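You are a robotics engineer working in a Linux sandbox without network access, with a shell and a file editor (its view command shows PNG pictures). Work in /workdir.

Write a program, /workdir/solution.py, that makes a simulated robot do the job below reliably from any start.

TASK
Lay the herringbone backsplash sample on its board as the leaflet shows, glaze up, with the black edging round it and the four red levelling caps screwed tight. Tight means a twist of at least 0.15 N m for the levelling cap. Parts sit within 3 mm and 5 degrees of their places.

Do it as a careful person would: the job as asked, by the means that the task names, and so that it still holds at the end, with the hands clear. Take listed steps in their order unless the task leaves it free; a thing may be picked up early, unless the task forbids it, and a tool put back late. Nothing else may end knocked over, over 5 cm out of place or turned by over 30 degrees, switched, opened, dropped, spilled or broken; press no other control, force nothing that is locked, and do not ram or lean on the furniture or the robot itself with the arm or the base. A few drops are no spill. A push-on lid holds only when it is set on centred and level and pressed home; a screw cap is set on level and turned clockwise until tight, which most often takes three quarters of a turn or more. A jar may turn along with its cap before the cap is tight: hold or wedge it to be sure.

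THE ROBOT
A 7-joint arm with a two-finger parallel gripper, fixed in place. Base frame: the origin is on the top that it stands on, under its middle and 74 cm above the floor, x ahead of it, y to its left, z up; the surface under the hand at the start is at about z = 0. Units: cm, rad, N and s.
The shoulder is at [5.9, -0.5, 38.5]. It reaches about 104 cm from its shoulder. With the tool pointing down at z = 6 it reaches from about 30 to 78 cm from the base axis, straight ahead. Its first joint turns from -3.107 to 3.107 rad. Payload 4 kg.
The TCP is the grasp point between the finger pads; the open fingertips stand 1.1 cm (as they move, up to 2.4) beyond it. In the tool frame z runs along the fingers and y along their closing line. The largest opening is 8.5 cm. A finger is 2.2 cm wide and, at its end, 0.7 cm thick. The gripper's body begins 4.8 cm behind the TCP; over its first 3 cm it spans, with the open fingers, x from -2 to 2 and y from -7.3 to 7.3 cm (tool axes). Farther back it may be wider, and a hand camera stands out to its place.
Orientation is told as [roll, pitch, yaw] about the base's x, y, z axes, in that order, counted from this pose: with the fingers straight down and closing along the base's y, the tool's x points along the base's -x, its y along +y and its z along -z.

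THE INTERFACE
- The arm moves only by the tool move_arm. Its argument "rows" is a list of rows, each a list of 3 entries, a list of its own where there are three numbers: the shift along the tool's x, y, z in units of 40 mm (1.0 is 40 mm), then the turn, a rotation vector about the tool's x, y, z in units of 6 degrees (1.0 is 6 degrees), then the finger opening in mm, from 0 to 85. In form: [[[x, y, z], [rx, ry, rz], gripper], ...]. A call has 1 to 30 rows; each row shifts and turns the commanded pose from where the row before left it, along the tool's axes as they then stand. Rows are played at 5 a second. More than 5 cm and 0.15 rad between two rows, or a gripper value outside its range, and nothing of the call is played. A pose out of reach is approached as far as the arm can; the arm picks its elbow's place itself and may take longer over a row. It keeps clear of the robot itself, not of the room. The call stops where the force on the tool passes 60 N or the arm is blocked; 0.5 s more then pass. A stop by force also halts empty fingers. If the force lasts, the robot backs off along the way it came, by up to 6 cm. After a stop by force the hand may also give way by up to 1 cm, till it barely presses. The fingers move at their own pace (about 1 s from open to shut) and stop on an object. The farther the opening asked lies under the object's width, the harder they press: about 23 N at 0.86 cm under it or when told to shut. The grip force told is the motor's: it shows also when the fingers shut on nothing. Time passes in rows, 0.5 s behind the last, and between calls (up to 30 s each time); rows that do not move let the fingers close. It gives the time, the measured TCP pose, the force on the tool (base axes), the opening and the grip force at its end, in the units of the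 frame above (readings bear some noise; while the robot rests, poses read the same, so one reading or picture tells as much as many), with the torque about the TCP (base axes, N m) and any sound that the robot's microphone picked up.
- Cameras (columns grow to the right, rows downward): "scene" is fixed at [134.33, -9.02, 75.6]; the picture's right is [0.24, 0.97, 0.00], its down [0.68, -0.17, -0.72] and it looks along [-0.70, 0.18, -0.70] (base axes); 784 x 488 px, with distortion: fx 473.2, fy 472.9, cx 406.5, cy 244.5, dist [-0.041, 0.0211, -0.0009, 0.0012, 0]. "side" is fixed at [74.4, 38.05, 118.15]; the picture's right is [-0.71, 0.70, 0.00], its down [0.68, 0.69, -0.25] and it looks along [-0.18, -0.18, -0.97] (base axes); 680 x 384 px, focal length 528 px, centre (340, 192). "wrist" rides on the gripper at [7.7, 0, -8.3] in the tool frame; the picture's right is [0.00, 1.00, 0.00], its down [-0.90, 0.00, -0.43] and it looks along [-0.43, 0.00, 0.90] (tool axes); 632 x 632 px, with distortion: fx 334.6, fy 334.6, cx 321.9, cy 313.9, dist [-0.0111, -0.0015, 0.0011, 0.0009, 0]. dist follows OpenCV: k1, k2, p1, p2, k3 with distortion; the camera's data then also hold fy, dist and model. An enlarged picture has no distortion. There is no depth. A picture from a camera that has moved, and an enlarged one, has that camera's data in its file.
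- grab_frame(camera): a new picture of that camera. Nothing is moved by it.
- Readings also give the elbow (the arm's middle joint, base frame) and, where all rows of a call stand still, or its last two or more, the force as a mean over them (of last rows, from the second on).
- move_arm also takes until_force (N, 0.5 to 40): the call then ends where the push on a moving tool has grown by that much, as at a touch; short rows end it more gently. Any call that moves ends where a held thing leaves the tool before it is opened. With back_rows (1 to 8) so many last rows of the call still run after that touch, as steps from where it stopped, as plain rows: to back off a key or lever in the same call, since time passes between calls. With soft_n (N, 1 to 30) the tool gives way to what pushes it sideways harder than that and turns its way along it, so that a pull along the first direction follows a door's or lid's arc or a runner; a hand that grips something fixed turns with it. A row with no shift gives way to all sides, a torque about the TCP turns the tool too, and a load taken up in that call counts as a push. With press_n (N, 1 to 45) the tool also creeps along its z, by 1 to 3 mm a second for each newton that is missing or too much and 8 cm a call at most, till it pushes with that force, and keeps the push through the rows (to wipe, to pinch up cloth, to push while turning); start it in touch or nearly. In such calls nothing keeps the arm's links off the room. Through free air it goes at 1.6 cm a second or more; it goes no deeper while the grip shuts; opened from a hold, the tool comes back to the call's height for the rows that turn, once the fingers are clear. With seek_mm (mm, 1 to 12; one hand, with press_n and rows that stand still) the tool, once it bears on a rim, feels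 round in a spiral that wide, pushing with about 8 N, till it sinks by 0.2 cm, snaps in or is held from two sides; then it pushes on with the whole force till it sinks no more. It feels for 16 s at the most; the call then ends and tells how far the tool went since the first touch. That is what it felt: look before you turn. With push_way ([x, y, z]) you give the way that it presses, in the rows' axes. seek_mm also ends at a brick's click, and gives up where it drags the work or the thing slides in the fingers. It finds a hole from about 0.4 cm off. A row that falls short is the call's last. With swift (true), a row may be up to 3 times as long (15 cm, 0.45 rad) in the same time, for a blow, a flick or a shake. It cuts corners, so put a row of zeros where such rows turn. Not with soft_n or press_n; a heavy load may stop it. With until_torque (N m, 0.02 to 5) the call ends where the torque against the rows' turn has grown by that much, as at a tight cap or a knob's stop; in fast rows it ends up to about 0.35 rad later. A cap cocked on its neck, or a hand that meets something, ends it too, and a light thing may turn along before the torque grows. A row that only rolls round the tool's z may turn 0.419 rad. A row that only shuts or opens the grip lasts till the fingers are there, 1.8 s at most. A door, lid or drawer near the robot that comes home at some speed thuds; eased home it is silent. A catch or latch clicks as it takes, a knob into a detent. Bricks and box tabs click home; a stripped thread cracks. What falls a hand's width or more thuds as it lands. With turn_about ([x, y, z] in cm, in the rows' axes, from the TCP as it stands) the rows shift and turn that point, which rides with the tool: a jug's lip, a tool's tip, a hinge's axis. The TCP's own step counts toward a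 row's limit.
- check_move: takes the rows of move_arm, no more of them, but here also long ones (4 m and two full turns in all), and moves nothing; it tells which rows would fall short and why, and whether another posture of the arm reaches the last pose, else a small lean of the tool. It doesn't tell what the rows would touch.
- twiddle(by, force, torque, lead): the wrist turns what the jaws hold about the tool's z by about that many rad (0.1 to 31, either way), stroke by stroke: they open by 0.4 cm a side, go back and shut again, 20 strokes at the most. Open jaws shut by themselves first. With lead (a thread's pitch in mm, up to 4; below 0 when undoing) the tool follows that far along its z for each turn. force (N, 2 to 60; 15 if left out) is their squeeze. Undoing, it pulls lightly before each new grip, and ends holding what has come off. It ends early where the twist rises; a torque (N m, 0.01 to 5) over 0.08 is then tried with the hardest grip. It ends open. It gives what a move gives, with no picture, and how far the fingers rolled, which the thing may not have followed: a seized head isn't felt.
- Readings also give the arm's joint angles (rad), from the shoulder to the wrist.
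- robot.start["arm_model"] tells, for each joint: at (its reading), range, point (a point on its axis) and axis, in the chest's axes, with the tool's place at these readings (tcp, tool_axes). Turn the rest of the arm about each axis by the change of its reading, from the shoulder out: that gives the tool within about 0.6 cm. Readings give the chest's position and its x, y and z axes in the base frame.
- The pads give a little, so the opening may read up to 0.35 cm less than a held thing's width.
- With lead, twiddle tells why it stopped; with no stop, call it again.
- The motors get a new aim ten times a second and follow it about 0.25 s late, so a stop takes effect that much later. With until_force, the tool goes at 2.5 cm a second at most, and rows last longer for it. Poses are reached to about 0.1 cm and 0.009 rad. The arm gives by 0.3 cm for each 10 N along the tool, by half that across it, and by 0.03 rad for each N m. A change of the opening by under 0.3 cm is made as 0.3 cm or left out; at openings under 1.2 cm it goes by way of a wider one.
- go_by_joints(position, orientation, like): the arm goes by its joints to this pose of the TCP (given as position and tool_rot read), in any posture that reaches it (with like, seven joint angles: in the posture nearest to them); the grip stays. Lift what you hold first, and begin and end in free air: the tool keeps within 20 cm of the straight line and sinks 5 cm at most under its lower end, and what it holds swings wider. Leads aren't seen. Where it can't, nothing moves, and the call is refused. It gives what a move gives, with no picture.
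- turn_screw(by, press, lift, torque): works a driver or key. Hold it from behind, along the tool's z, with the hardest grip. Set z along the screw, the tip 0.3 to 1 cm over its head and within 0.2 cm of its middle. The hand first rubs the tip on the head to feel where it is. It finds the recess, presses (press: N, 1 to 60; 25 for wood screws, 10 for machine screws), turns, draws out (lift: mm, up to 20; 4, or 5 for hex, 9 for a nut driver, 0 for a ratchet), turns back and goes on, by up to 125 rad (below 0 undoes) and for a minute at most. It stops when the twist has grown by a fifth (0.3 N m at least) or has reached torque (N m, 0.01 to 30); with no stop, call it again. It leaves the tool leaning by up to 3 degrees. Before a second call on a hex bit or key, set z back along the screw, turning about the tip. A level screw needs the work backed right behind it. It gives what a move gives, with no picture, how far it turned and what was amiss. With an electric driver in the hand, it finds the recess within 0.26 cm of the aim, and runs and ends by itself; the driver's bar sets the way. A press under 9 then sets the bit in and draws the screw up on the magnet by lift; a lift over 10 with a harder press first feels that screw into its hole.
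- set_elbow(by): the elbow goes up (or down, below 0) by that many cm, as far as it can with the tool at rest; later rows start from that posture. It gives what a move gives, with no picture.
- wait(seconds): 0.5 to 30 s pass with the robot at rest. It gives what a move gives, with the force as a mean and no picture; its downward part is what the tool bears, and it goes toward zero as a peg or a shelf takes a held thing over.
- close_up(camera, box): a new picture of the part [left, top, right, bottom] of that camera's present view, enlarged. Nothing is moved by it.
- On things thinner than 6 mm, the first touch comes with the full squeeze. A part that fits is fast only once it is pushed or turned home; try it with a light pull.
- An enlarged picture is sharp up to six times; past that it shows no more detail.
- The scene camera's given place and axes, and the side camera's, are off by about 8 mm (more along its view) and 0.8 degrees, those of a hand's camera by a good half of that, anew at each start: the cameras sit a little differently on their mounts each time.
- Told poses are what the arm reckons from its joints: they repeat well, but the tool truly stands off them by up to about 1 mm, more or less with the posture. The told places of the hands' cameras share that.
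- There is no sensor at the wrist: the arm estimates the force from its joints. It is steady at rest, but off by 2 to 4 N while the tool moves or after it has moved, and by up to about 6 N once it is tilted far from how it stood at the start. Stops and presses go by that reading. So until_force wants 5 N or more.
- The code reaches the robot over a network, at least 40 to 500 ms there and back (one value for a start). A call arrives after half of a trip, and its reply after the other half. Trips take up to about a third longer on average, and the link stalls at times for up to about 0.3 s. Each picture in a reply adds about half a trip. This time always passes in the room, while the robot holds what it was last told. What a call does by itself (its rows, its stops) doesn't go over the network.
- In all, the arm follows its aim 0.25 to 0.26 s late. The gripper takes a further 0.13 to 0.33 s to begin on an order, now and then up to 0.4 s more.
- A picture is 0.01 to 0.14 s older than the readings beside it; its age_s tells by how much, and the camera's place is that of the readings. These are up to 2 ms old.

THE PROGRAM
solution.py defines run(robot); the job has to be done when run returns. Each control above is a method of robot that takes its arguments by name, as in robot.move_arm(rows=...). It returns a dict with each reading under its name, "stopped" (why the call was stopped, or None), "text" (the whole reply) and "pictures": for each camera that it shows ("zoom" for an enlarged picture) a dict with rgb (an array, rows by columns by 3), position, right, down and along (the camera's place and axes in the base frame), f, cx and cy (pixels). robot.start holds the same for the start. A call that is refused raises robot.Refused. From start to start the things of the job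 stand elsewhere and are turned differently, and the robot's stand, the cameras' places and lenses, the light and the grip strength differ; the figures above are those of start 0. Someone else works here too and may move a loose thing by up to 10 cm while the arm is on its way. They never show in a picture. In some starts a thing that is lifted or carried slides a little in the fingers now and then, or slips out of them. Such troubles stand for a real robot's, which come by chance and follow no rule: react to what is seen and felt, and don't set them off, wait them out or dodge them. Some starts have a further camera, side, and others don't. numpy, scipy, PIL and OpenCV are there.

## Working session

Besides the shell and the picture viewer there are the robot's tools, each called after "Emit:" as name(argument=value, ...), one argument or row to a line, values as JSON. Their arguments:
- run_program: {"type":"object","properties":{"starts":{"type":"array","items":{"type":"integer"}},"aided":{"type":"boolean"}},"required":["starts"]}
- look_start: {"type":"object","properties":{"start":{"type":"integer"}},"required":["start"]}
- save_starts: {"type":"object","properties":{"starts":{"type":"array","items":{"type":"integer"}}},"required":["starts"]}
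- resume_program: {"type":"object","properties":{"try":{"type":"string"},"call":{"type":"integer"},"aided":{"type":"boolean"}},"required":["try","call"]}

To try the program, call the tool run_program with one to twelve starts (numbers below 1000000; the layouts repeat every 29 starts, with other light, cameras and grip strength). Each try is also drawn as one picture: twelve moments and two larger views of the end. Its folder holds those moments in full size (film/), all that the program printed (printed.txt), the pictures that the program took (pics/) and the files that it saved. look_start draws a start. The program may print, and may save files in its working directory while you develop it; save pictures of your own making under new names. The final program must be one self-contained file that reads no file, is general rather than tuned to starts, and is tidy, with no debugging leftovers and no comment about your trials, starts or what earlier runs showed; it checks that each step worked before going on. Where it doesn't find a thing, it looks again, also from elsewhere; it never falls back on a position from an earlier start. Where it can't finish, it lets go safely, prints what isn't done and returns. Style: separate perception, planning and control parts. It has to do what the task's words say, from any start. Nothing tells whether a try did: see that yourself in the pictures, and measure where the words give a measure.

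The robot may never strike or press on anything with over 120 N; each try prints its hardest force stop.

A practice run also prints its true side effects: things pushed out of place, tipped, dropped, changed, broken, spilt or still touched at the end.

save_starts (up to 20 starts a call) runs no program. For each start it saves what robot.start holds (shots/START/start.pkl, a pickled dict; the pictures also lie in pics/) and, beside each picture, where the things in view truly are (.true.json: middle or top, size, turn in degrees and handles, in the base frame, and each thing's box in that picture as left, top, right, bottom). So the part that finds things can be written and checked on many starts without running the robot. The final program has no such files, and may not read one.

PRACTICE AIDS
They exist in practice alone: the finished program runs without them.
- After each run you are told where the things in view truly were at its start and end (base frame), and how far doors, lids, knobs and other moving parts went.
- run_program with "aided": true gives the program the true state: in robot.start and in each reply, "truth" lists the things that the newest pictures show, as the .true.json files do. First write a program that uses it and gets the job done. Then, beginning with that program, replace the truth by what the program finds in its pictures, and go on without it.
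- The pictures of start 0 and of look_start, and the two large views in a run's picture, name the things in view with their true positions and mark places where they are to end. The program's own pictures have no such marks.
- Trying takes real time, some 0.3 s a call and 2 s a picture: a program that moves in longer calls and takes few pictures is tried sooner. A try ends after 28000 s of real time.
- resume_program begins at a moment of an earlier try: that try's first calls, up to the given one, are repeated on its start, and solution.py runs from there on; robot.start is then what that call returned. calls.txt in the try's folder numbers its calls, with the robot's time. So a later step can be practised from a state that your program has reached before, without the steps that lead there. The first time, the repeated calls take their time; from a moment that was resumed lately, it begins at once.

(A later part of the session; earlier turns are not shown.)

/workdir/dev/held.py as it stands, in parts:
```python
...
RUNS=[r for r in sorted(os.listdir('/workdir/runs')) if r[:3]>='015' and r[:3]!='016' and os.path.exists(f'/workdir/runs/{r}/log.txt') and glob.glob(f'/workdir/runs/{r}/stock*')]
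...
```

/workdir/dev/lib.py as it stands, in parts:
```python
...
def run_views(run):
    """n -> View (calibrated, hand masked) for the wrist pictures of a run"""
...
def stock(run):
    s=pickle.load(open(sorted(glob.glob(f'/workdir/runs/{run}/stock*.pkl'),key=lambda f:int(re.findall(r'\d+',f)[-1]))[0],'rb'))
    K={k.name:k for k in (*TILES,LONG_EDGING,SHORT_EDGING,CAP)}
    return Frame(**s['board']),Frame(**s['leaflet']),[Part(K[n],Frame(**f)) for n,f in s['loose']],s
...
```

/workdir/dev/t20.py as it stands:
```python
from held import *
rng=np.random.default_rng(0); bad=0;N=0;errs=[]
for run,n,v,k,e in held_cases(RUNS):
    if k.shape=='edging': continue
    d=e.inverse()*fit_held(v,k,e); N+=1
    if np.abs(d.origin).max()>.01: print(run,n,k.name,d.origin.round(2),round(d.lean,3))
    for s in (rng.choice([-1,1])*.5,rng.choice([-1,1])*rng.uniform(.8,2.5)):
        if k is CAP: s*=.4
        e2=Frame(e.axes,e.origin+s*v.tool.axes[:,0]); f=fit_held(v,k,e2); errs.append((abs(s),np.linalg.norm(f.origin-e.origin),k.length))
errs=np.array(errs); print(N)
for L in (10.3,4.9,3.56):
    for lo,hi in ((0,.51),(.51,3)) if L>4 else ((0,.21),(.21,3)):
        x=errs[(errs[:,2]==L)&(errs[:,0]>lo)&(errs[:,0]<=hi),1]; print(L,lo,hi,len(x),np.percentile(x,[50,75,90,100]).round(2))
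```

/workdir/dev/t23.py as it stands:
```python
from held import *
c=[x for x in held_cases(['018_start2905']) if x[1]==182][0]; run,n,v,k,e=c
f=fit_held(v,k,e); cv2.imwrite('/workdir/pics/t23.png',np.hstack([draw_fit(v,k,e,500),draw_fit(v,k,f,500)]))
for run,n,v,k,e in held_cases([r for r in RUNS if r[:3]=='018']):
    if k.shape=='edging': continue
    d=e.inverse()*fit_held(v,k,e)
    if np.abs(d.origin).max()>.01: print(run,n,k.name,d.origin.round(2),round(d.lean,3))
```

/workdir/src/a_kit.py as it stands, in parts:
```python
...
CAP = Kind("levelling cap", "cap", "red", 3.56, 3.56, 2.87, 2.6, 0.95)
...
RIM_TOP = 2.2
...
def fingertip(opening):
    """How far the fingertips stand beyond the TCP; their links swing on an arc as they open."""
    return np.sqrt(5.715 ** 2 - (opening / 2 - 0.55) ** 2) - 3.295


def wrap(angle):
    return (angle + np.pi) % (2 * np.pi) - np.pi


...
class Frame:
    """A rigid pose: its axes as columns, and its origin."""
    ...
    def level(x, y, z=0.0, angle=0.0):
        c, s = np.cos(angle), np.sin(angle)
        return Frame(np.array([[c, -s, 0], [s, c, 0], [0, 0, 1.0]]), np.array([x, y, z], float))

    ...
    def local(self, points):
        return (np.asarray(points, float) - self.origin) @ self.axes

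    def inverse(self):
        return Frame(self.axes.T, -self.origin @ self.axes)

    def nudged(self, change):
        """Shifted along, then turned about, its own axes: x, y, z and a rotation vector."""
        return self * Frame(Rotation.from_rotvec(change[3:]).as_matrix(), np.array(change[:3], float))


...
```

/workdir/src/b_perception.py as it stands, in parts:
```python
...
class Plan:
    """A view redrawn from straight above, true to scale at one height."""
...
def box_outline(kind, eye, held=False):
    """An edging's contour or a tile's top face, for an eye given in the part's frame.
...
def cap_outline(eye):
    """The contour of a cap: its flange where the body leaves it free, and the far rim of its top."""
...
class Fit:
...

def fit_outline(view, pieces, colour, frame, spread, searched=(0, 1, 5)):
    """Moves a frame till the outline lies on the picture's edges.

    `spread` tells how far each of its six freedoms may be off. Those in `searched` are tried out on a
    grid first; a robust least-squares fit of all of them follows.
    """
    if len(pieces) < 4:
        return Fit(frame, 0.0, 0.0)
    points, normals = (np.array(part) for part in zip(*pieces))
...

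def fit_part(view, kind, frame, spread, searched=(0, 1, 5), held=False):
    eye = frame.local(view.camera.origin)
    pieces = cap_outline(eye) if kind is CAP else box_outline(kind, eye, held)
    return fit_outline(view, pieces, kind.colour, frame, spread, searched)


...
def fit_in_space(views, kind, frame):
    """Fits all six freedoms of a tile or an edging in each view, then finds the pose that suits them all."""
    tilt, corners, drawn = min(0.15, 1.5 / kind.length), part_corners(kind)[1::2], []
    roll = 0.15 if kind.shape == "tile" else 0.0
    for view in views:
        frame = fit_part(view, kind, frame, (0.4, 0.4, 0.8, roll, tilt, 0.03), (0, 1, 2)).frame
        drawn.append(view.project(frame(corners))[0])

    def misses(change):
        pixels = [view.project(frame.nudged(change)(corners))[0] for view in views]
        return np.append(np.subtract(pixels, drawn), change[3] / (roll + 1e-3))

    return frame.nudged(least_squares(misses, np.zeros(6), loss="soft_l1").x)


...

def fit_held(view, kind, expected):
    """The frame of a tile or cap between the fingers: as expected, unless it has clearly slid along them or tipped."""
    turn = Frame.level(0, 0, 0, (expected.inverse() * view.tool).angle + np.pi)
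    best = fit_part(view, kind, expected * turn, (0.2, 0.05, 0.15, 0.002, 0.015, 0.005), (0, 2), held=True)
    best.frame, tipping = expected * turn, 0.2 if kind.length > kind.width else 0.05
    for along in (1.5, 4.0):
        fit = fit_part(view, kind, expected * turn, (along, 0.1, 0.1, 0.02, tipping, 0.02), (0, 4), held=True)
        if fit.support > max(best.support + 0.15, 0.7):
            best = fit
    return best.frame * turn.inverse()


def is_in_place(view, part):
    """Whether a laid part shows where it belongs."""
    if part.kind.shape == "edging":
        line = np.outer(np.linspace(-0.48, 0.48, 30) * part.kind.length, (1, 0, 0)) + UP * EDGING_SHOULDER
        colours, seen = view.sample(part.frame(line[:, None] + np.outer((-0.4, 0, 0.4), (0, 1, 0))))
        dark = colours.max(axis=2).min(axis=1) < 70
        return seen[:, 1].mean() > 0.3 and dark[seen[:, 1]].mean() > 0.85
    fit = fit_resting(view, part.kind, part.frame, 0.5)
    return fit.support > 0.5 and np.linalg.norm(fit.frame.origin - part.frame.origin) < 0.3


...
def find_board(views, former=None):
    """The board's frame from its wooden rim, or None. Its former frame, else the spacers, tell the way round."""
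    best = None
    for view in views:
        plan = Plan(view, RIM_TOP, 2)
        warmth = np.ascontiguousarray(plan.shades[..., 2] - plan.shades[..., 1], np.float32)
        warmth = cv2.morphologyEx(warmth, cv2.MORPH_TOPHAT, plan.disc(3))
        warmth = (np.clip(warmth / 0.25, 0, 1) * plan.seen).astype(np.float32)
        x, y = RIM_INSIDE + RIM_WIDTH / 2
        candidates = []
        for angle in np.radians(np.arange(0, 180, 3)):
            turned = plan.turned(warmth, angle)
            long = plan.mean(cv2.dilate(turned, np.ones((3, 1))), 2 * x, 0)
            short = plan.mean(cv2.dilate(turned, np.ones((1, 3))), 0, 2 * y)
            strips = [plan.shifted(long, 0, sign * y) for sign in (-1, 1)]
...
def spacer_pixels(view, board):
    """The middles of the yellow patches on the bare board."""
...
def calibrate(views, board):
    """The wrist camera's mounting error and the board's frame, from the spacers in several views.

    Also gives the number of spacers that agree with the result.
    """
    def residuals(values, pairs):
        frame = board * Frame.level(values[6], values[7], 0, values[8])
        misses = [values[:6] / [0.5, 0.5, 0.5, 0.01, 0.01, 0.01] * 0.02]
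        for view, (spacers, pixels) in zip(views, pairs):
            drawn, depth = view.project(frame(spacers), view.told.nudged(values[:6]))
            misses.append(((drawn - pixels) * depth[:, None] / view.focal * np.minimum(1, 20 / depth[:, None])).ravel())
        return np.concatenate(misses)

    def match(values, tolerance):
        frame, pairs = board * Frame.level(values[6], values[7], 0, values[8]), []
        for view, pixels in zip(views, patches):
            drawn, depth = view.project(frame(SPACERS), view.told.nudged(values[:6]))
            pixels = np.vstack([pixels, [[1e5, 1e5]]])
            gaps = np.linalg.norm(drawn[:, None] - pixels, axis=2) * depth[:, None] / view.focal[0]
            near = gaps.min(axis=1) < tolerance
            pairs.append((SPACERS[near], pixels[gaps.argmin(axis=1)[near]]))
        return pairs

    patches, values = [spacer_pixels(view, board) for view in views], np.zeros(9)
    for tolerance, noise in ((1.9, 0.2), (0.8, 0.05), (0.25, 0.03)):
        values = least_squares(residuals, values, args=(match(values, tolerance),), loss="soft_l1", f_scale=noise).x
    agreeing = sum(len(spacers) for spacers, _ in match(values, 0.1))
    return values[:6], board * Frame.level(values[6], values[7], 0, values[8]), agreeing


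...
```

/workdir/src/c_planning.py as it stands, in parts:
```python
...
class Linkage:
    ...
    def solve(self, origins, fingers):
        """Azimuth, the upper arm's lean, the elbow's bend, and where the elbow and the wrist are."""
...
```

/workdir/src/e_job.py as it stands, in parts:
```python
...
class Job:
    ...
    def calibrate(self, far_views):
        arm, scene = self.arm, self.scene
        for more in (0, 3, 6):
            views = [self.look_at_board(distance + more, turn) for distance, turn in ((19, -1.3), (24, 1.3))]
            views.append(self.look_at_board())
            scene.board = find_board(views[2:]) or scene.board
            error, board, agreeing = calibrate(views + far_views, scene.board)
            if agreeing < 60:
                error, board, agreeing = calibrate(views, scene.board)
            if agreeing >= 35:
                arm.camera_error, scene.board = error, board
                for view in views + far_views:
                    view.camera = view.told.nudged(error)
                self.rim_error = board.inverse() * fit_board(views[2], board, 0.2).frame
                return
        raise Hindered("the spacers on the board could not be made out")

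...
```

View /workdir/pics/t23.png

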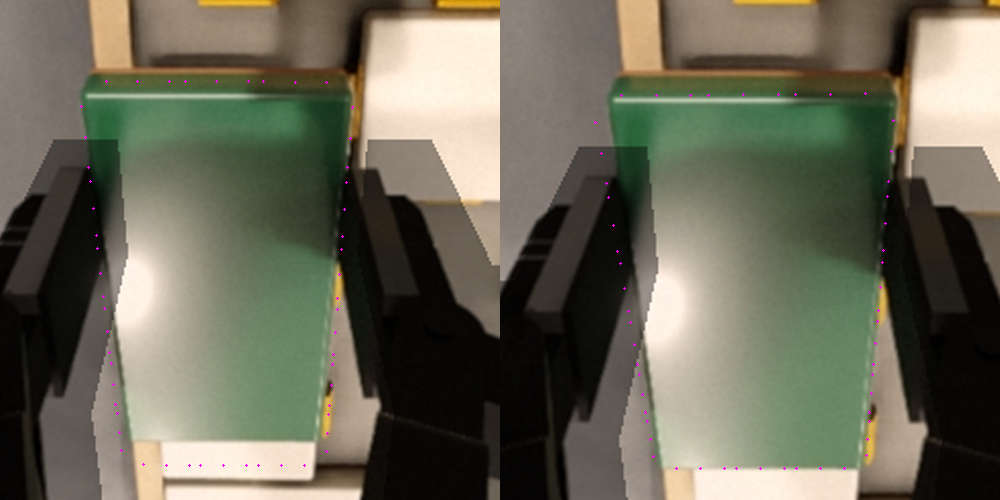

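```bash
cd /workdir && python3 - <<'E'
def sub(f,a,b):
    s=open(f).read(); assert s.count(a)==1,(f,a,s.count(a)); open(f,'w').write(s.replace(a,b))
B='src/b_perception.py'; J='src/e_job.py'
s=open(B).read(); i=s.index('def fit_held'); j=s.index('def is_in_place')
s=s[:i]+'''def fit_held(view, kind, expected):
    """The frame of a tile or cap between the fingers: as expected, unless it has clearly slid along them or tipped."""
    hold, eye = expected.inverse() * view.tool, expected.local(view.camera.origin)
    pivot = Frame.level(*hold([0, 0, fingertip(kind.grip_width) - 0.35]), hold.angle + np.pi)
    outline = cap_outline(eye) if kind is CAP else box_outline(kind, eye, held=True)
    pieces = [(pivot.local(points), normal @ pivot.axes) for points, normal in outline]

    def fit(spread, searched):
        return fit_outline(view, pieces, kind.colour, expected * pivot, spread, searched)

    best = replace(fit((0.2, 0.05, 0.15, 0.002, 0.015, 0.005), (0, 2)), frame=expected * pivot)
    for along in (1.5, 4.0):
        moved = fit((along, 0.1, 0.1, 0.02, 0.25 if kind.length > kind.width else 0.05, 0.02), (0, 4))
        if moved.support > max(best.support + 0.15, 0.7):
            best = moved
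    return best.frame * pivot.inverse()


'''+s[j:]
open(B,'w').write(s)
sub(B,"searched=(0, 1, 5), held=False):","searched=(0, 1, 5)):")
sub(B,"else box_outline(kind, eye, held)","else box_outline(kind, eye)")
sub(B,'''    """The board's frame from its wooden rim, or None. Its former frame, else the spacers, tell the way round."""
    best = None
''','''    """The board's frame from its wooden rim, or None. Its former frame, else the spacers, tell the way round.

    Before the camera is calibrated, the board may seem to lie somewhat nearer or farther than it does.
    """
    best, nearnesses = None, (0,) if former else (0, -1.5, 1.5, -3, 3)
''')
sub(B,'''    for view in views:
        plan = Plan(view, RIM_TOP, 2)
''','''    for told, nearer in itertools.product(views, nearnesses):
        view = copy.copy(told)
        view.camera = told.camera.nudged([0, 0, nearer, 0, 0, 0])
        plan = Plan(view, RIM_TOP, 2)
''')
sub(B,'''    patches, values = [spacer_pixels(view, board) for view in views], np.zeros(9)
    for tolerance, noise in ((1.9, 0.2), (0.8, 0.05), (0.25, 0.03)):
        values = least_squares(residuals, values, args=(match(values, tolerance),), loss="soft_l1", f_scale=noise).x
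    agreeing = sum(len(spacers) for spacers, _ in match(values, 0.1))
    return''','''    def solve(values):
        for tolerance, noise in ((1.9, 0.2), (0.8, 0.05), (0.25, 0.03)):
            pairs = match(values, tolerance)
            values = least_squares(residuals, values, args=(pairs,), loss="soft_l1", f_scale=noise).x
        return sum(len(spacers) for spacers, _ in match(values, 0.1)), values

    patches = [spacer_pixels(view, board) for view in views]
    agreeing, values = max((solve(nearer * np.eye(9)[2]) for nearer in (0, -2, 2)), key=lambda result: result[0])
    return''')
E
cd dev; python3 t23.py; python3 t20.py | tail -7; cat > t24.py <<'E'
from held import *
rng=np.random.default_rng(1)
for run in RUNS[2::2]:
    V=run_views(run); b,l,parts,s=stock(run); ns=[n for n in V.ns if n<=max(s['views'])+14]; far=s['views']; close=[n for n in V.ns if n>max(far)][:3]
    for dz in (-3.2,3.2):
        e=np.array([*rng.normal(size=2)*.6,dz,*rng.normal(size=3)*.012]); views=[]
        for n in far+close:
            v=copy.copy(V[n]); v.told=v.camera=V[n].camera.nudged(e); views.append(v)
        t=time.time(); b0=find_board(views[:9]); b1=find_board(views[-1:]) or b0; t1=time.time()
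        err,b2,ag=calibrate(views[-3:]+views[:-3],b1)
        print(run[-4:],dz,[None if x is None else (x.origin-b.origin)[:2].round(2).tolist() for x in (b0,b1,b2)],'%.1f'%np.degrees(wrap(b2.angle-b.angle)),ag,(err+e).round(2),'%.1fs %.1fs'%(t1-t,time.time()-t1))
E
python3 t24.py
```

```text
018_start2905 182 green tile [-0.05 -0.05 -0.2 ] 0.086
195
10.3 0 0.51 100 [0.17 0.5  0.5  0.57]
10.3 0.51 3 100 [0.15 0.25 0.56 3.25]
4.9 0 0.51 49 [0.06 0.5  0.5  0.5 ]
4.9 0.51 3 49 [0.06 0.1  1.3  2.15]
3.56 0 0.21 46 [0.2  0.2  0.2  0.26]
3.56 0.21 3 46 [0.07 0.12 0.43 0.56]
1180 -3.2 [[-0.7, -0.27], [-0.51, 0.75], [0.0, 0.0]] 0.0 167 [ 0.04  0.01  0.   -0.    0.   -0.  ] 3.6s 0.6s
1180 3.2 [[0.74, 0.08], [0.74, 0.08], [0.0, 0.0]] -0.0 161 [ 0.02 -0.02 -0.    0.    0.    0.  ] 2.9s 0.5s
2040 -3.2 [[-0.47, -0.43], [-0.47, -0.43], [-0.0, -0.0]] -0.0 199 [ 0.01 -0.03 -0.    0.   -0.    0.  ] 3.3s 0.5s
2040 3.2 [[-0.31, 0.06], [-0.23, -0.08], [-0.0, -0.0]] -0.0 197 [-0.03  0.01  0.01 -0.   -0.    0.  ] 3.1s 0.5s
2055 -3.2 [[0.36, -0.74], [0.76, 0.03], [0.0, 0.0]] 0.0 154 [-0.05  0.05 -0.   -0.    0.   -0.  ] 3.4s 0.6s
2055 3.2 [[-0.44, 0.81], [-0.49, 0.97], [0.0, -0.0]] -0.0 137 [ 0.01  0.01  0.    0.   -0.    0.  ] 2.9s 0.5s
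2903 -3.2 [[1.19, -2.5], [1.34, -1.89], [1.96, -2.74]] -3.6 37 [ 3.17 -0.94 -0.31 -0.01 -0.02  0.06] 3.5s 0.6s
2903 3.2 [[-0.11, -0.88], [-0.24, -0.55], [-0.0, 0.0]] 0.0 200 [ 0.01  0.06  0.01 -0.   -0.    0.  ] 2.9s 0.5s
2905 -3.2 [[-0.82, 1.17], [-0.29, 1.2], [-0.0, -0.0]] 0.0 180 [ 0.04  0.01 -0.01  0.   -0.   -0.  ] 3.3s 0.8s
2905 3.2 [[0.1, -0.74], [-0.06, -0.44], [0.0, -0.0]] 0.0 176 [ 0.03  0.02  0.    0.   -0.   -0.  ] 3.1s 0.8s
2907 -3.2 [[1.28, -0.36], [0.76, 0.23], [-0.0, -0.0]] 0.0 219 [ 0.03  0.03 -0.   -0.   -0.   -0.  ] 3.3s 0.5s
2907 3.2 [[-0.95, 1.21], [-0.92, 0.8], [-0.0, -0.0]] 0.0 217 [-0.04  0.   -0.01 -0.   -0.    0.  ] 2.8s 0.5s
```

```bash
cd /workdir && python3 - <<'E'
def sub(f,a,b):
    s=open(f).read(); assert s.count(a)==1,(f,a,s.count(a)); open(f,'w').write(s.replace(a,b))
B='src/b_perception.py'; J='src/e_job.py'
sub(B,'''    agreeing, values = max((solve(nearer * np.eye(9)[2]) for nearer in (0, -2, 2)), key=lambda result: result[0])
''','''    guesses = [np.zeros(9)] + [1.8 * sign * np.eye(9)[index] for index in (2, 6, 7) for sign in (-1, 1)]
    agreeing, values = max(map(solve, guesses), key=lambda result: result[0])
''')
sub(J,"if agreeing < 60:","if agreeing < 90:")
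sub(J,"if agreeing >= 35:","if agreeing >= 50:")
E
cd dev; python3 t24.py | grep 2903; cd ..; python3 dev/brief.py 015_start1180 | cut -c1-120; grep -h -B4 "left the tool" runs/01[578]*/log.txt | grep "move_" | sed 's/  */ /g' | cut -c1-75 | awk '{print $1,$3,$4,$5,$6}' | paste - - - - | head -20
```

```text
2903 -3.2 [[1.19, -2.5], [1.34, -1.89], [-0.0, -0.02]] -0.1 190 [-0.06 -0.02 -0.09 -0.    0.    0.  ] 3.4s 1.3s
2903 3.2 [[-0.11, -0.88], [-0.24, -0.55], [-0.0, 0.0]] 0.0 200 [ 0.01  0.06  0.01 -0.   -0.    0.  ] 3.1s 1.2s
== 015_start1180 t1447 SWEEP cal [[0.099, -0.451, 0.253, 0.001, -0.008, -0.004], (58.76 16.39 0.00|-136.5), 170] 
#26 t46 white tile at (-10.8, 0.0): L SLIP#35 !#35[a move was stopped: stopped in row 5: the held thing left the tool; t
#56 t106 white tile at (5.4, -5.4): S {gone green half tile(44.82 25.70 -0.00)} L SLIP#73 !#73[a move was stopped: stopp
#93 t174 white half tile at (0.0, -8.1): {new green half tile(44.78 25.65 -0.00)} {new short edging(33.30 40.00 0.00)} {
#114 t206 white tile at (-5.4, 5.4): S {new white tile(73.20 -21.80 0.00)} {gone white tile(72.66 -22.40 0.00)} {gone le
#184 t326 white half tile at (0.0, 8.1): {new short edging(32.69 34.46 0.00)} L SLIP#193 !#193[a move was stopped: stopp
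#219 t382 green tile at (-8.1, -8.1): {gone green half tile(44.83 25.70 -0.00)} {gone green half tile(44.82 25.69 -0.00)
#275 t471 green tile at (2.7, 2.7): L SLIP#283 !#283[a move was stopped: stopped in row 5: the held thing left the tool;
#330 t559 green half tile at (-10.8, 8.1): SWEEP L 0.037 
#434 t735 cap at (-8.1, 5.4): L twNone twNone twNone tw2.19 tw0.01 tw0.00 0.037 
#460 t910 cap at (8.1, 5.4): L twNone twNone twNone tw0.71 twNone tw0.01 0.027 
#485 t1083 cap at (-8.1, -5.4): L twNone twNone twNone tw1.72 tw0.01 tw0.00 0.027 
#510 t1259 cap at (8.1, -5.4): M L twNone twNone twNone tw1.06 tw0.01 tw0.00 0.037
#32 t66 <77.82 1.37 7.48	#33 t69 <77.43 1.35 1.97	#34 t71 <77.49 1.45 2.15	#35 t72 <77.44 1.41 6.22
#36 t74 <77.47 1.41 6.26	#70 t135 <78.28 1.52 7.45	#71 t138 <78.27 1.47 2.31	#72 t139 <78.24 1.48 2.46
#73 t141 <78.31 1.48 7.50	#74 t142 <78.30 1.48 7.51	#133 t239 <71.17 -20.81 1.96	#134 t240 <71.25 -20.74 2.13
#135 t242 <71.05 -20.81 7.08	#136 t244 <68.66 -5.75 7.38	#137 t245 <68.66 -5.71 7.37	#190 t335 <36.15 30.40 7.46
#191 t338 <36.11 30.43 2.36	#192 t339 <36.11 30.43 2.38	#193 t340 <36.06 30.42 7.53	#194 t342 <36.07 30.43 7.53
#280 t476 <65.07 -12.61 7.52	#281 t479 <65.13 -12.59 2.47	#282 t481 <65.11 -12.58 2.47	#283 t482 <65.08 -12.58 6.97
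#284 t483 <65.11 -12.58 6.96	#156 t316 <28.67 65.27 2.43	#157 t318 <28.66 65.25 2.45	#158 t320 <28.62 65.24 7.50
#159 t323 <40.39 39.41 7.59	#160 t324 <40.39 39.41 7.59	#188 t378 <72.43 -1.88 2.39	#189 t379 <72.46 -1.89 2.43
#190 t381 <72.55 -1.89 7.55	#191 t383 <70.66 12.84 7.48	#192 t384 <70.70 12.88 7.51	#152 t266 <44.45 45.10 7.44
#153 t269 <44.48 45.16 2.38	#154 t271 <44.48 45.16 2.39	#155 t272 <44.48 45.18 7.55	#156 t273 <44.50 45.19 7.54
#202 t347 <66.07 -9.64 2.40	#203 t348 <66.08 -9.63 2.44	#204 t349 <66.06 -9.64 7.47	#205 t352 <58.12 19.21 7.55
#206 t353 <58.13 19.19 7.54	#230 t394 <36.06 31.85 2.44	#231 t395 <36.07 31.84 2.44	#232 t397 <36.00 31.82 7.58
#233 t398 <50.88 32.69 7.56	#234 t400 <50.85 32.70 7.53	#269 t552 <63.11 4.96 2.49	#270 t554 <63.07 4.96 2.50
#271 t556 <63.07 5.00 7.61	#272 t559 <37.38 24.56 7.46	#273 t560 <37.38 24.55 7.47	
```

```bash
cd /workdir && ls && wc -l src/*
```

```text
dev
pics
runs
shots
solution.py
src
start0
   231 src/a_kit.py
   741 src/b_perception.py
   566 src/c_planning.py
   186 src/d_control.py
   465 src/e_job.py
  2189 total
```

```bash
cd /workdir && cat src/a_kit.py src/d_control.py
```

```text
"""Lays the herringbone backsplash sample: twelve tiles, three edgings and four levelling caps.

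Lengths are in cm, angles in rad, forces in N. The parts of this file, in order: the kit, perception,
planning, control, and the job that ties them together.
"""
import copy
import itertools
from contextlib import suppress
from dataclasses import dataclass, field, replace

import cv2
import numpy as np
from scipy.optimize import least_squares, minimize
from scipy.sparse import csr_matrix
from scipy.sparse.csgraph import dijkstra
from scipy.spatial import cKDTree
from scipy.spatial.transform import Rotation

# ======================================================================================================
# The kit, the leaflet's steps and the hand's measures
# ======================================================================================================

UP = np.array([0.0, 0.0, 1.0])
QUARTER = np.pi / 2


@dataclass(frozen=True)
class Kind:
    """A sort of part. Its own x runs along its length; its origin is the middle of its underside."""
    name: str
    shape: str
    colour: str
    length: float
    width: float
    height: float
    grip_width: float
    grip_height: float  # of the fingertips above the underside

    @property
    def turns(self):
        """The turns about the vertical that leave it looking the same."""
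        count = 12 if self.shape == "cap" else 4 if self.length == self.width else 2
        return 2 * np.pi * np.arange(count) / count


WHITE = Kind("white tile", "tile", "white", 10.3, 4.9, 1.0, 4.9, 0.3)
GREEN = Kind("green tile", "tile", "green", 10.3, 4.9, 1.0, 4.9, 0.3)
WHITE_HALF = Kind("white half tile", "tile", "white", 4.9, 4.9, 1.0, 4.9, 0.3)
GREEN_HALF = Kind("green half tile", "tile", "green", 4.9, 4.9, 1.0, 4.9, 0.3)
LONG_EDGING = Kind("long edging", "edging", "black", 30.3, 1.4, 1.5, 1.4, 0.35)
SHORT_EDGING = Kind("short edging", "edging", "black", 21.5, 1.4, 1.5, 1.4, 0.35)
CAP = Kind("levelling cap", "cap", "red", 3.56, 3.56, 2.87, 2.6, 0.95)
TILES = (WHITE, GREEN, WHITE_HALF, GREEN_HALF)

GLAZE_FOOT = 0.36  # how far down a tile's sides the glaze reaches
EDGING_SHOULDER = 1.15  # where its flat sides end and its round top begins
CAP_FLANGE = 0.5
CAP_LEAD_MM = 1.5
CAP_TIGHT = 0.15  # N m

# The board's frame has its origin in the middle of the tiled field, and y toward the long edging.
PITCH = 5.4
BED = 1.6
TILE_TOP = BED + 1.0
RIM_TOP = 2.2
RIM_WIDTH = 0.9
RIM_INSIDE = np.array([15.21, 11.56])  # half sizes
RIM_MIDDLE = np.array([0.0, 0.95])
SPACER_HEIGHT = 1.9  # of a spacer's middle; its top is level with the rim's
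SPACER_RADIUS = 0.9
STUD_TOP, STUD_RADIUS = 4.2, 0.25
STUDS = np.array([[-1.5, 1], [1.5, 1], [-1.5, -1], [1.5, -1]]) * PITCH


@dataclass(frozen=True)
class Place:
    """Where a part belongs, in the board's frame."""
    kind: Kind
    x: float
    y: float
    angle: float = 0.0

    def __str__(self):
        return f"{self.kind.name} at ({self.x:.1f}, {self.y:.1f}) on the board"


def cell(kind, column, row):
    """A tile's place; columns count from the left, rows from the long edging. White tiles lie across."""
    return Place(kind, (column - 2) * PITCH, (1.5 - row) * PITCH, QUARTER if kind is WHITE else 0.0)


LEAFLET_STEPS = (
    (cell(WHITE, 0, 1.5), cell(WHITE, 3, 2.5), cell(WHITE_HALF, 2, 3)),
    (cell(WHITE, 1, 0.5), cell(WHITE, 4, 1.5), cell(WHITE_HALF, 2, 0)),
    (cell(GREEN, 0.5, 3), cell(GREEN, 1.5, 2), cell(GREEN_HALF, 4, 3)),
    (cell(GREEN, 2.5, 1), cell(GREEN, 3.5, 0), cell(GREEN_HALF, 0, 0)),
    (Place(LONG_EDGING, 0, 11.75), Place(SHORT_EDGING, -14.45, 0.22, QUARTER),
     Place(SHORT_EDGING, 14.45, 0.22, QUARTER)),
    tuple(Place(CAP, x, y) for x, y in STUDS),
)
PLACES = tuple(itertools.chain(*LEAFLET_STEPS))


def spacer_places():
    """A spacer sits on each cell edge that no tile spans, save along the side without edging."""
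    spanned = [(p.x, p.y) for p in PLACES if p.kind in (WHITE, GREEN)]
    edges = [((c - 2.5) * PITCH, (1.5 - r) * PITCH) for r in range(4) for c in range(6)]
    edges += [((c - 2) * PITCH, (2 - r) * PITCH) for r in range(4) for c in range(5)]
    return np.array([(*e, SPACER_HEIGHT) for e in edges if not any(np.allclose(e, s) for s in spanned)])


SPACERS = spacer_places()

# The leaflet is an A3 sheet that leans back on a stand. Its print, from the middle of its lower edge:
# middle across and up, width, height, darkness.
SHEET_WIDTH, SHEET_HEIGHT, SHEET_LEAN, STAND_DEPTH = 42.0, 29.7, np.radians(30), 19.0
SHEET_PRINT = ((-0.3, 28.3, 38.5, 1.5, 0.5), (-15.1, 21.3, 7.4, 5.2, 0.65), (-5.1, 21.4, 7.4, 5.2, 0.2),
               (5.1, 21.4, 7.4, 5.2, 0.2), (15.1, 21.4, 7.4, 5.2, 0.35), (-15.1, 12.6, 7.4, 5.2, 0.4),
               (-5.1, 12.6, 7.4, 5.2, 0.45), (5.1, 12.6, 7.4, 5.2, 0.45), (-10.1, 4.6, 9.2, 6.4, 0.75),
               (10.1, 4.5, 9.0, 6.9, 0.75))

WIDEST = 8.5
FINGER_WIDTH, FINGER_THICKNESS = 2.2, 0.7


def fingertip(opening):
    """How far the fingertips stand beyond the TCP; their links swing on an arc as they open."""
    return np.sqrt(5.715 ** 2 - (opening / 2 - 0.55) ** 2) - 3.295


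def wrap(angle):
    return (angle + np.pi) % (2 * np.pi) - np.pi


def direction(angle):
    return np.array([np.cos(angle), np.sin(angle), 0.0])


def box_corners(xs, ys, zs):
    return np.array(list(itertools.product(xs, ys, zs)), float)


@dataclass(frozen=True, eq=False)
class Frame:
    """A rigid pose: its axes as columns, and its origin."""
    axes: np.ndarray
    origin: np.ndarray

    @staticmethod
    def level(x, y, z=0.0, angle=0.0):
        c, s = np.cos(angle), np.sin(angle)
        return Frame(np.array([[c, -s, 0], [s, c, 0], [0, 0, 1.0]]), np.array([x, y, z], float))

    @property
    def angle(self):
        return float(np.arctan2(-self.axes[0, 1], self.axes[1, 1]))

    @property
    def lean(self):
        return float(np.arccos(np.clip(self.axes[2, 2], -1, 1)))

    def __call__(self, points):
        return np.asarray(points, float) @ self.axes.T + self.origin

    def __mul__(self, other):
        return Frame(self.axes @ other.axes, self(other.origin))

    def local(self, points):
        return (np.asarray(points, float) - self.origin) @ self.axes

    def inverse(self):
        return Frame(self.axes.T, -self.origin @ self.axes)

    def nudged(self, change):
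        """Shifted along, then turned about, its own axes: x, y, z and a rotation vector."""
        return self * Frame(Rotation.from_rotvec(change[3:]).as_matrix(), np.array(change[:3], float))


@dataclass(eq=False)
class Part:
    """A part where it was last seen."""
    kind: Kind
    frame: Frame
    score: float = 1.0  # how sure the sighting is; 0 once a view has not shown it there
    astray: bool = False  # it fell or missed its place, so it may lean or lie on other things
    failures: int = 0  # of attempts to move it

    @property
    def is_toppled(self):
        return self.kind is CAP and self.frame.lean > 0.1


def place_frame(board, place):
    return board * Frame.level(place.x, place.y, TILE_TOP if place.kind is CAP else BED, place.angle)


def part_corners(kind, margin=0.0):
    x, y = kind.length / 2 + margin, kind.width / 2 + margin
    return box_corners((-x, x), (-y, y), (0, kind.height))


def rectangle_distance(frame, length, width, points):
    """Signed distance in plan from a rectangle about the frame's origin; below 0 inside."""
    excess = np.abs(frame.local(points)[..., :2]) - (length / 2, width / 2)
    return np.linalg.norm(np.maximum(excess, 0), axis=-1) + np.minimum(excess.max(axis=-1), 0)


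def board_distance(board, points):
    return rectangle_distance(board * Frame.level(*RIM_MIDDLE), *2 * (RIM_INSIDE + RIM_WIDTH), points)


def part_distance(part, points):
    if part.kind is CAP:
        return np.linalg.norm((points - part.frame(UP * CAP.height / 2))[..., :2], axis=-1) - CAP.width / 2
    return rectangle_distance(part.frame, part.kind.length, part.kind.width, points)


def cap_solids():
    """Points round a cap's flange, and round its body."""
    ring = np.array([direction(angle) for angle in np.linspace(0, 2 * np.pi, 20, endpoint=False)])
    return [np.vstack([ring * diameter / 2 + UP * z for z in heights])
            for diameter, heights in ((CAP.width, (0, CAP_FLANGE)), (CAP.grip_width, (CAP_FLANGE, CAP.height)))]


def stand_corners(leaflet):
    """The leaflet's frame has its origin under the sheet's lower edge, and x toward the reader."""
    section = ((0, 0), (-SHEET_HEIGHT * np.sin(SHEET_LEAN), SHEET_HEIGHT * np.cos(SHEET_LEAN) + 0.2),
               (-STAND_DEPTH, 0))
    return leaflet([(x, y, z) for y in (-SHEET_WIDTH / 2, SHEET_WIDTH / 2) for x, z in section])


# ======================================================================================================
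# Control
# ======================================================================================================

TOUCH = 6.0
PRESS = 7.0
PROOF_TWIST = CAP_TIGHT + 0.05
FINAL_TWIST = 3 * CAP_TIGHT


class Hindered(Exception):
    """A step did not go as planned; the message tells how."""


TROUBLES = (Hindered, ValueError, cv2.error)  # the latter two come from fits to pictures that show too little


class Arm:
    """The robot's arm, hand and cameras.

    Rows count from the commanded pose, so `aim` keeps track of it. Each wrist picture sets it afresh,
    which makes the moves that follow relative to what that picture shows.
    """
    UNTURNED = np.diag([-1.0, 1.0, -1.0])

    def __init__(self, robot):
        self.robot, self.reading = robot, robot.start
        self.opening = WIDEST
        self.camera_error = np.zeros(6)
        self.mount, self.offset, self._mountings = None, np.zeros(3), []
        self._learn_mount(View(robot.start["pictures"]["wrist"]))
        self.aim = self.pose

    @property
    def pose(self):
        axes = Rotation.from_euler("xyz", self.reading["tool_rot"]).as_matrix() @ self.UNTURNED
        return Frame(axes, self.reading["position"] + self.offset)

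    @property
    def width(self):
        return self.reading["gripper_width"]

    @property
    def is_contorted(self):
        """Whether the elbow has sunk, or the wrist is wound up, straight or bent the other way round."""
        _, _, elbow, _, forearm, wrist, hand = self.reading["joint angles"]
        return wrist < 0.1 or abs(forearm) > 1.6 or abs(elbow) > 1.4 or abs(hand) > 3.0

    def is_at_aim(self, distance, turn):
        miss = self.aim.inverse() * self.pose
        return np.linalg.norm(miss.origin) < distance and Rotation.from_matrix(miss.axes).magnitude() < turn

    def _do(self, control, **arguments):
        try:
            reply = getattr(self.robot, control)(**arguments)
        except self.robot.Refused as refusal:
            raise Hindered(f"{control} was refused: {refusal}") from None
        if "position" in reply:
            self.reading = reply
        return reply

    def _learn_mount(self, view):
        """The told camera's place on the tool, and the offset between the told places of the two."""
        self._mountings.append((self.pose.axes, view.told.axes, view.told.origin - self.reading["position"]))
        tools, cameras, shifts = (np.array(column) for column in zip(*self._mountings))
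        matrix = np.vstack([np.hstack([tool, np.eye(3)[:, :2]]) for tool in tools] + [0.3 * np.eye(5)[3:]])
        solution = np.linalg.lstsq(matrix, np.append(shifts, [0, 0]), rcond=None)[0]
        turn = Rotation.from_matrix(tools.transpose(0, 2, 1) @ cameras).mean()
        self.mount, self.offset = Frame(turn.as_matrix(), solution[:3]), np.append(solution[3:], 0)

    def look(self):
        """A wrist picture with the hand masked out."""
        view = View(self._do("grab_frame", camera="wrist")["pictures"]["wrist"])
        self._learn_mount(view)
        view.camera = view.told.nudged(self.camera_error)
        self.aim = view.tool = view.told * self.mount.inverse()
        return view.without(*map(view.tool, hand_solids(self.width)))

    def look_from_room(self):
        return View(self._do("grab_frame", camera="scene")["pictures"]["scene"])

    def _play(self, poses, stride, turn, **options):
        """Goes through the poses on straight ways. Gives the reason if it was stopped."""
        stops = [coordinates(pose) for pose in (self.aim, *poses)]
        way = np.vstack([stops[0], *(between(a, b, stride, turn)[1:] for a, b in zip(stops, stops[1:]))])
        frames = [hand_pose(row[:3], *row[3:]) for row in way]
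        steps = [before.inverse() * after for before, after in zip(frames, frames[1:])]
        rows = [[(step.origin / 4).tolist(), (Rotation.from_matrix(step.axes).as_rotvec() / np.radians(6)).tolist(),
                 self.opening * 10] for step in steps]
        for first in range(0, len(rows), 30):
            stopped = self._do("move_arm", rows=rows[first:first + 30], **options)["stopped"]
            if stopped:
                self.aim = self.pose
                return stopped
        self.aim = poses[-1]
        return None

    def move(self, *poses, stride=4.0):
        """Moves through free air."""
        stopped = self._play(poses, stride, 0.13)
        if not self.is_at_aim(0.25, 0.03):
            self._do("wait", seconds=1.0)
        arrived = not stopped and self.is_at_aim(1.8, 0.1)
        if not self.is_at_aim(0.25, 0.03):
            self.aim = self.pose
        if not arrived:
            raise Hindered(f"a move was stopped: {stopped or 'it fell short'}")

    def feel(self, *poses, stride=0.5):
        """Moves slowly and stops at a touch. Tells whether there was one."""
        return self._play(poses, stride, 0.05, until_force=TOUCH) is not None

    def drag(self, *poses, stride=0.8):
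        """Moves while pressing downward on what the fingertips touch."""
        stopped = self._play(poses, stride, 0.04, press_n=PRESS, push_way=(-UP @ self.aim.axes).tolist())
        self.aim = self.pose
        if stopped:
            raise Hindered(f"a slide was stopped: {stopped}")

    def seek(self):
        """Feels round for the spot where the held part sinks."""
        self._do("move_arm", rows=[[[0, 0, 0], [0, 0, 0], self.opening * 10]] * 3, press_n=PRESS + 1, seek_mm=6)
        self.aim = self.pose

    def swing(self, pose, posture):
        """Goes to a pose by the joints, so that the arm takes up that posture."""
        turn = Rotation.from_matrix(pose.axes @ self.UNTURNED).as_euler("xyz")
        stopped = self._do("go_by_joints", position=(pose.origin - self.offset).tolist(), orientation=turn.tolist(),
                           like=posture)["stopped"]
        self.aim = self.pose
        if stopped:
            raise Hindered(f"a move was stopped: {stopped}")

    def raise_elbow(self):
        if abs(self.reading["joint angles"][2]) > 0.4:
            self._do("set_elbow", by=20)
            self.aim = self.pose

    def set_fingers(self, opening):
        if abs(opening - self.opening) > 0.05:
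            self.opening = float(np.clip(opening, 0, WIDEST))
            self._do("move_arm", rows=[[[0, 0, 0], [0, 0, 0], self.opening * 10]])

    def grip(self, kind):
        self.set_fingers(kind.grip_width - 1.5)

    def holds(self, kind):
        return -0.45 < self.width - kind.grip_width < 0.3

    def twist(self, angle, torque):
        """Turns the cap between the fingers, clockwise if the angle is above 0, and lets go.

        Gives how far the fingers turned before the twist rose to the torque, or None if it never did.
        """
        reply = self._do("twiddle", by=angle, torque=torque, lead=float(np.copysign(CAP_LEAD_MM, angle)))
        self.aim, self.opening = self.pose, self.width
        return abs(reply["fingers rolled"]) if "rose" in (reply["stopped"] or "") else None

    def unwind(self):
        """Turns the hand back from the end of its joint's range, where twisting leaves it."""
        step = self.reading["joint angles"][6] / 10 / np.radians(6)
        self._do("move_arm", rows=[[[0, 0, 0], [0, 0, step], self.opening * 10]] * 10)
        self.aim = self.pose
        self.raise_elbow()

    def unscrew(self):
        """Undoes the cap between the fingers, and draws it off its stud."""
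        for _ in range(3):
            self.twist(-4 * np.pi, 2 * FINAL_TWIST)
            if self.holds(CAP):
                self.grip(CAP)
                self.feel(raised(self.aim, 1.5))
                break
        self.unwind()

    def screw_tight(self):
        """Runs the cap down, gives it a last firm turn, and tells whether it then stands the proof twist."""
        turned = None
        for _ in range(5):
            if self.twist(4 * np.pi, PROOF_TWIST) is not None:
                self.twist(0.8, FINAL_TWIST)
                turned = self.twist(1.0, PROOF_TWIST)
                if turned is not None and turned < 0.5:
                    break
        self.unwind()
        return turned is not None and turned < 0.5
```

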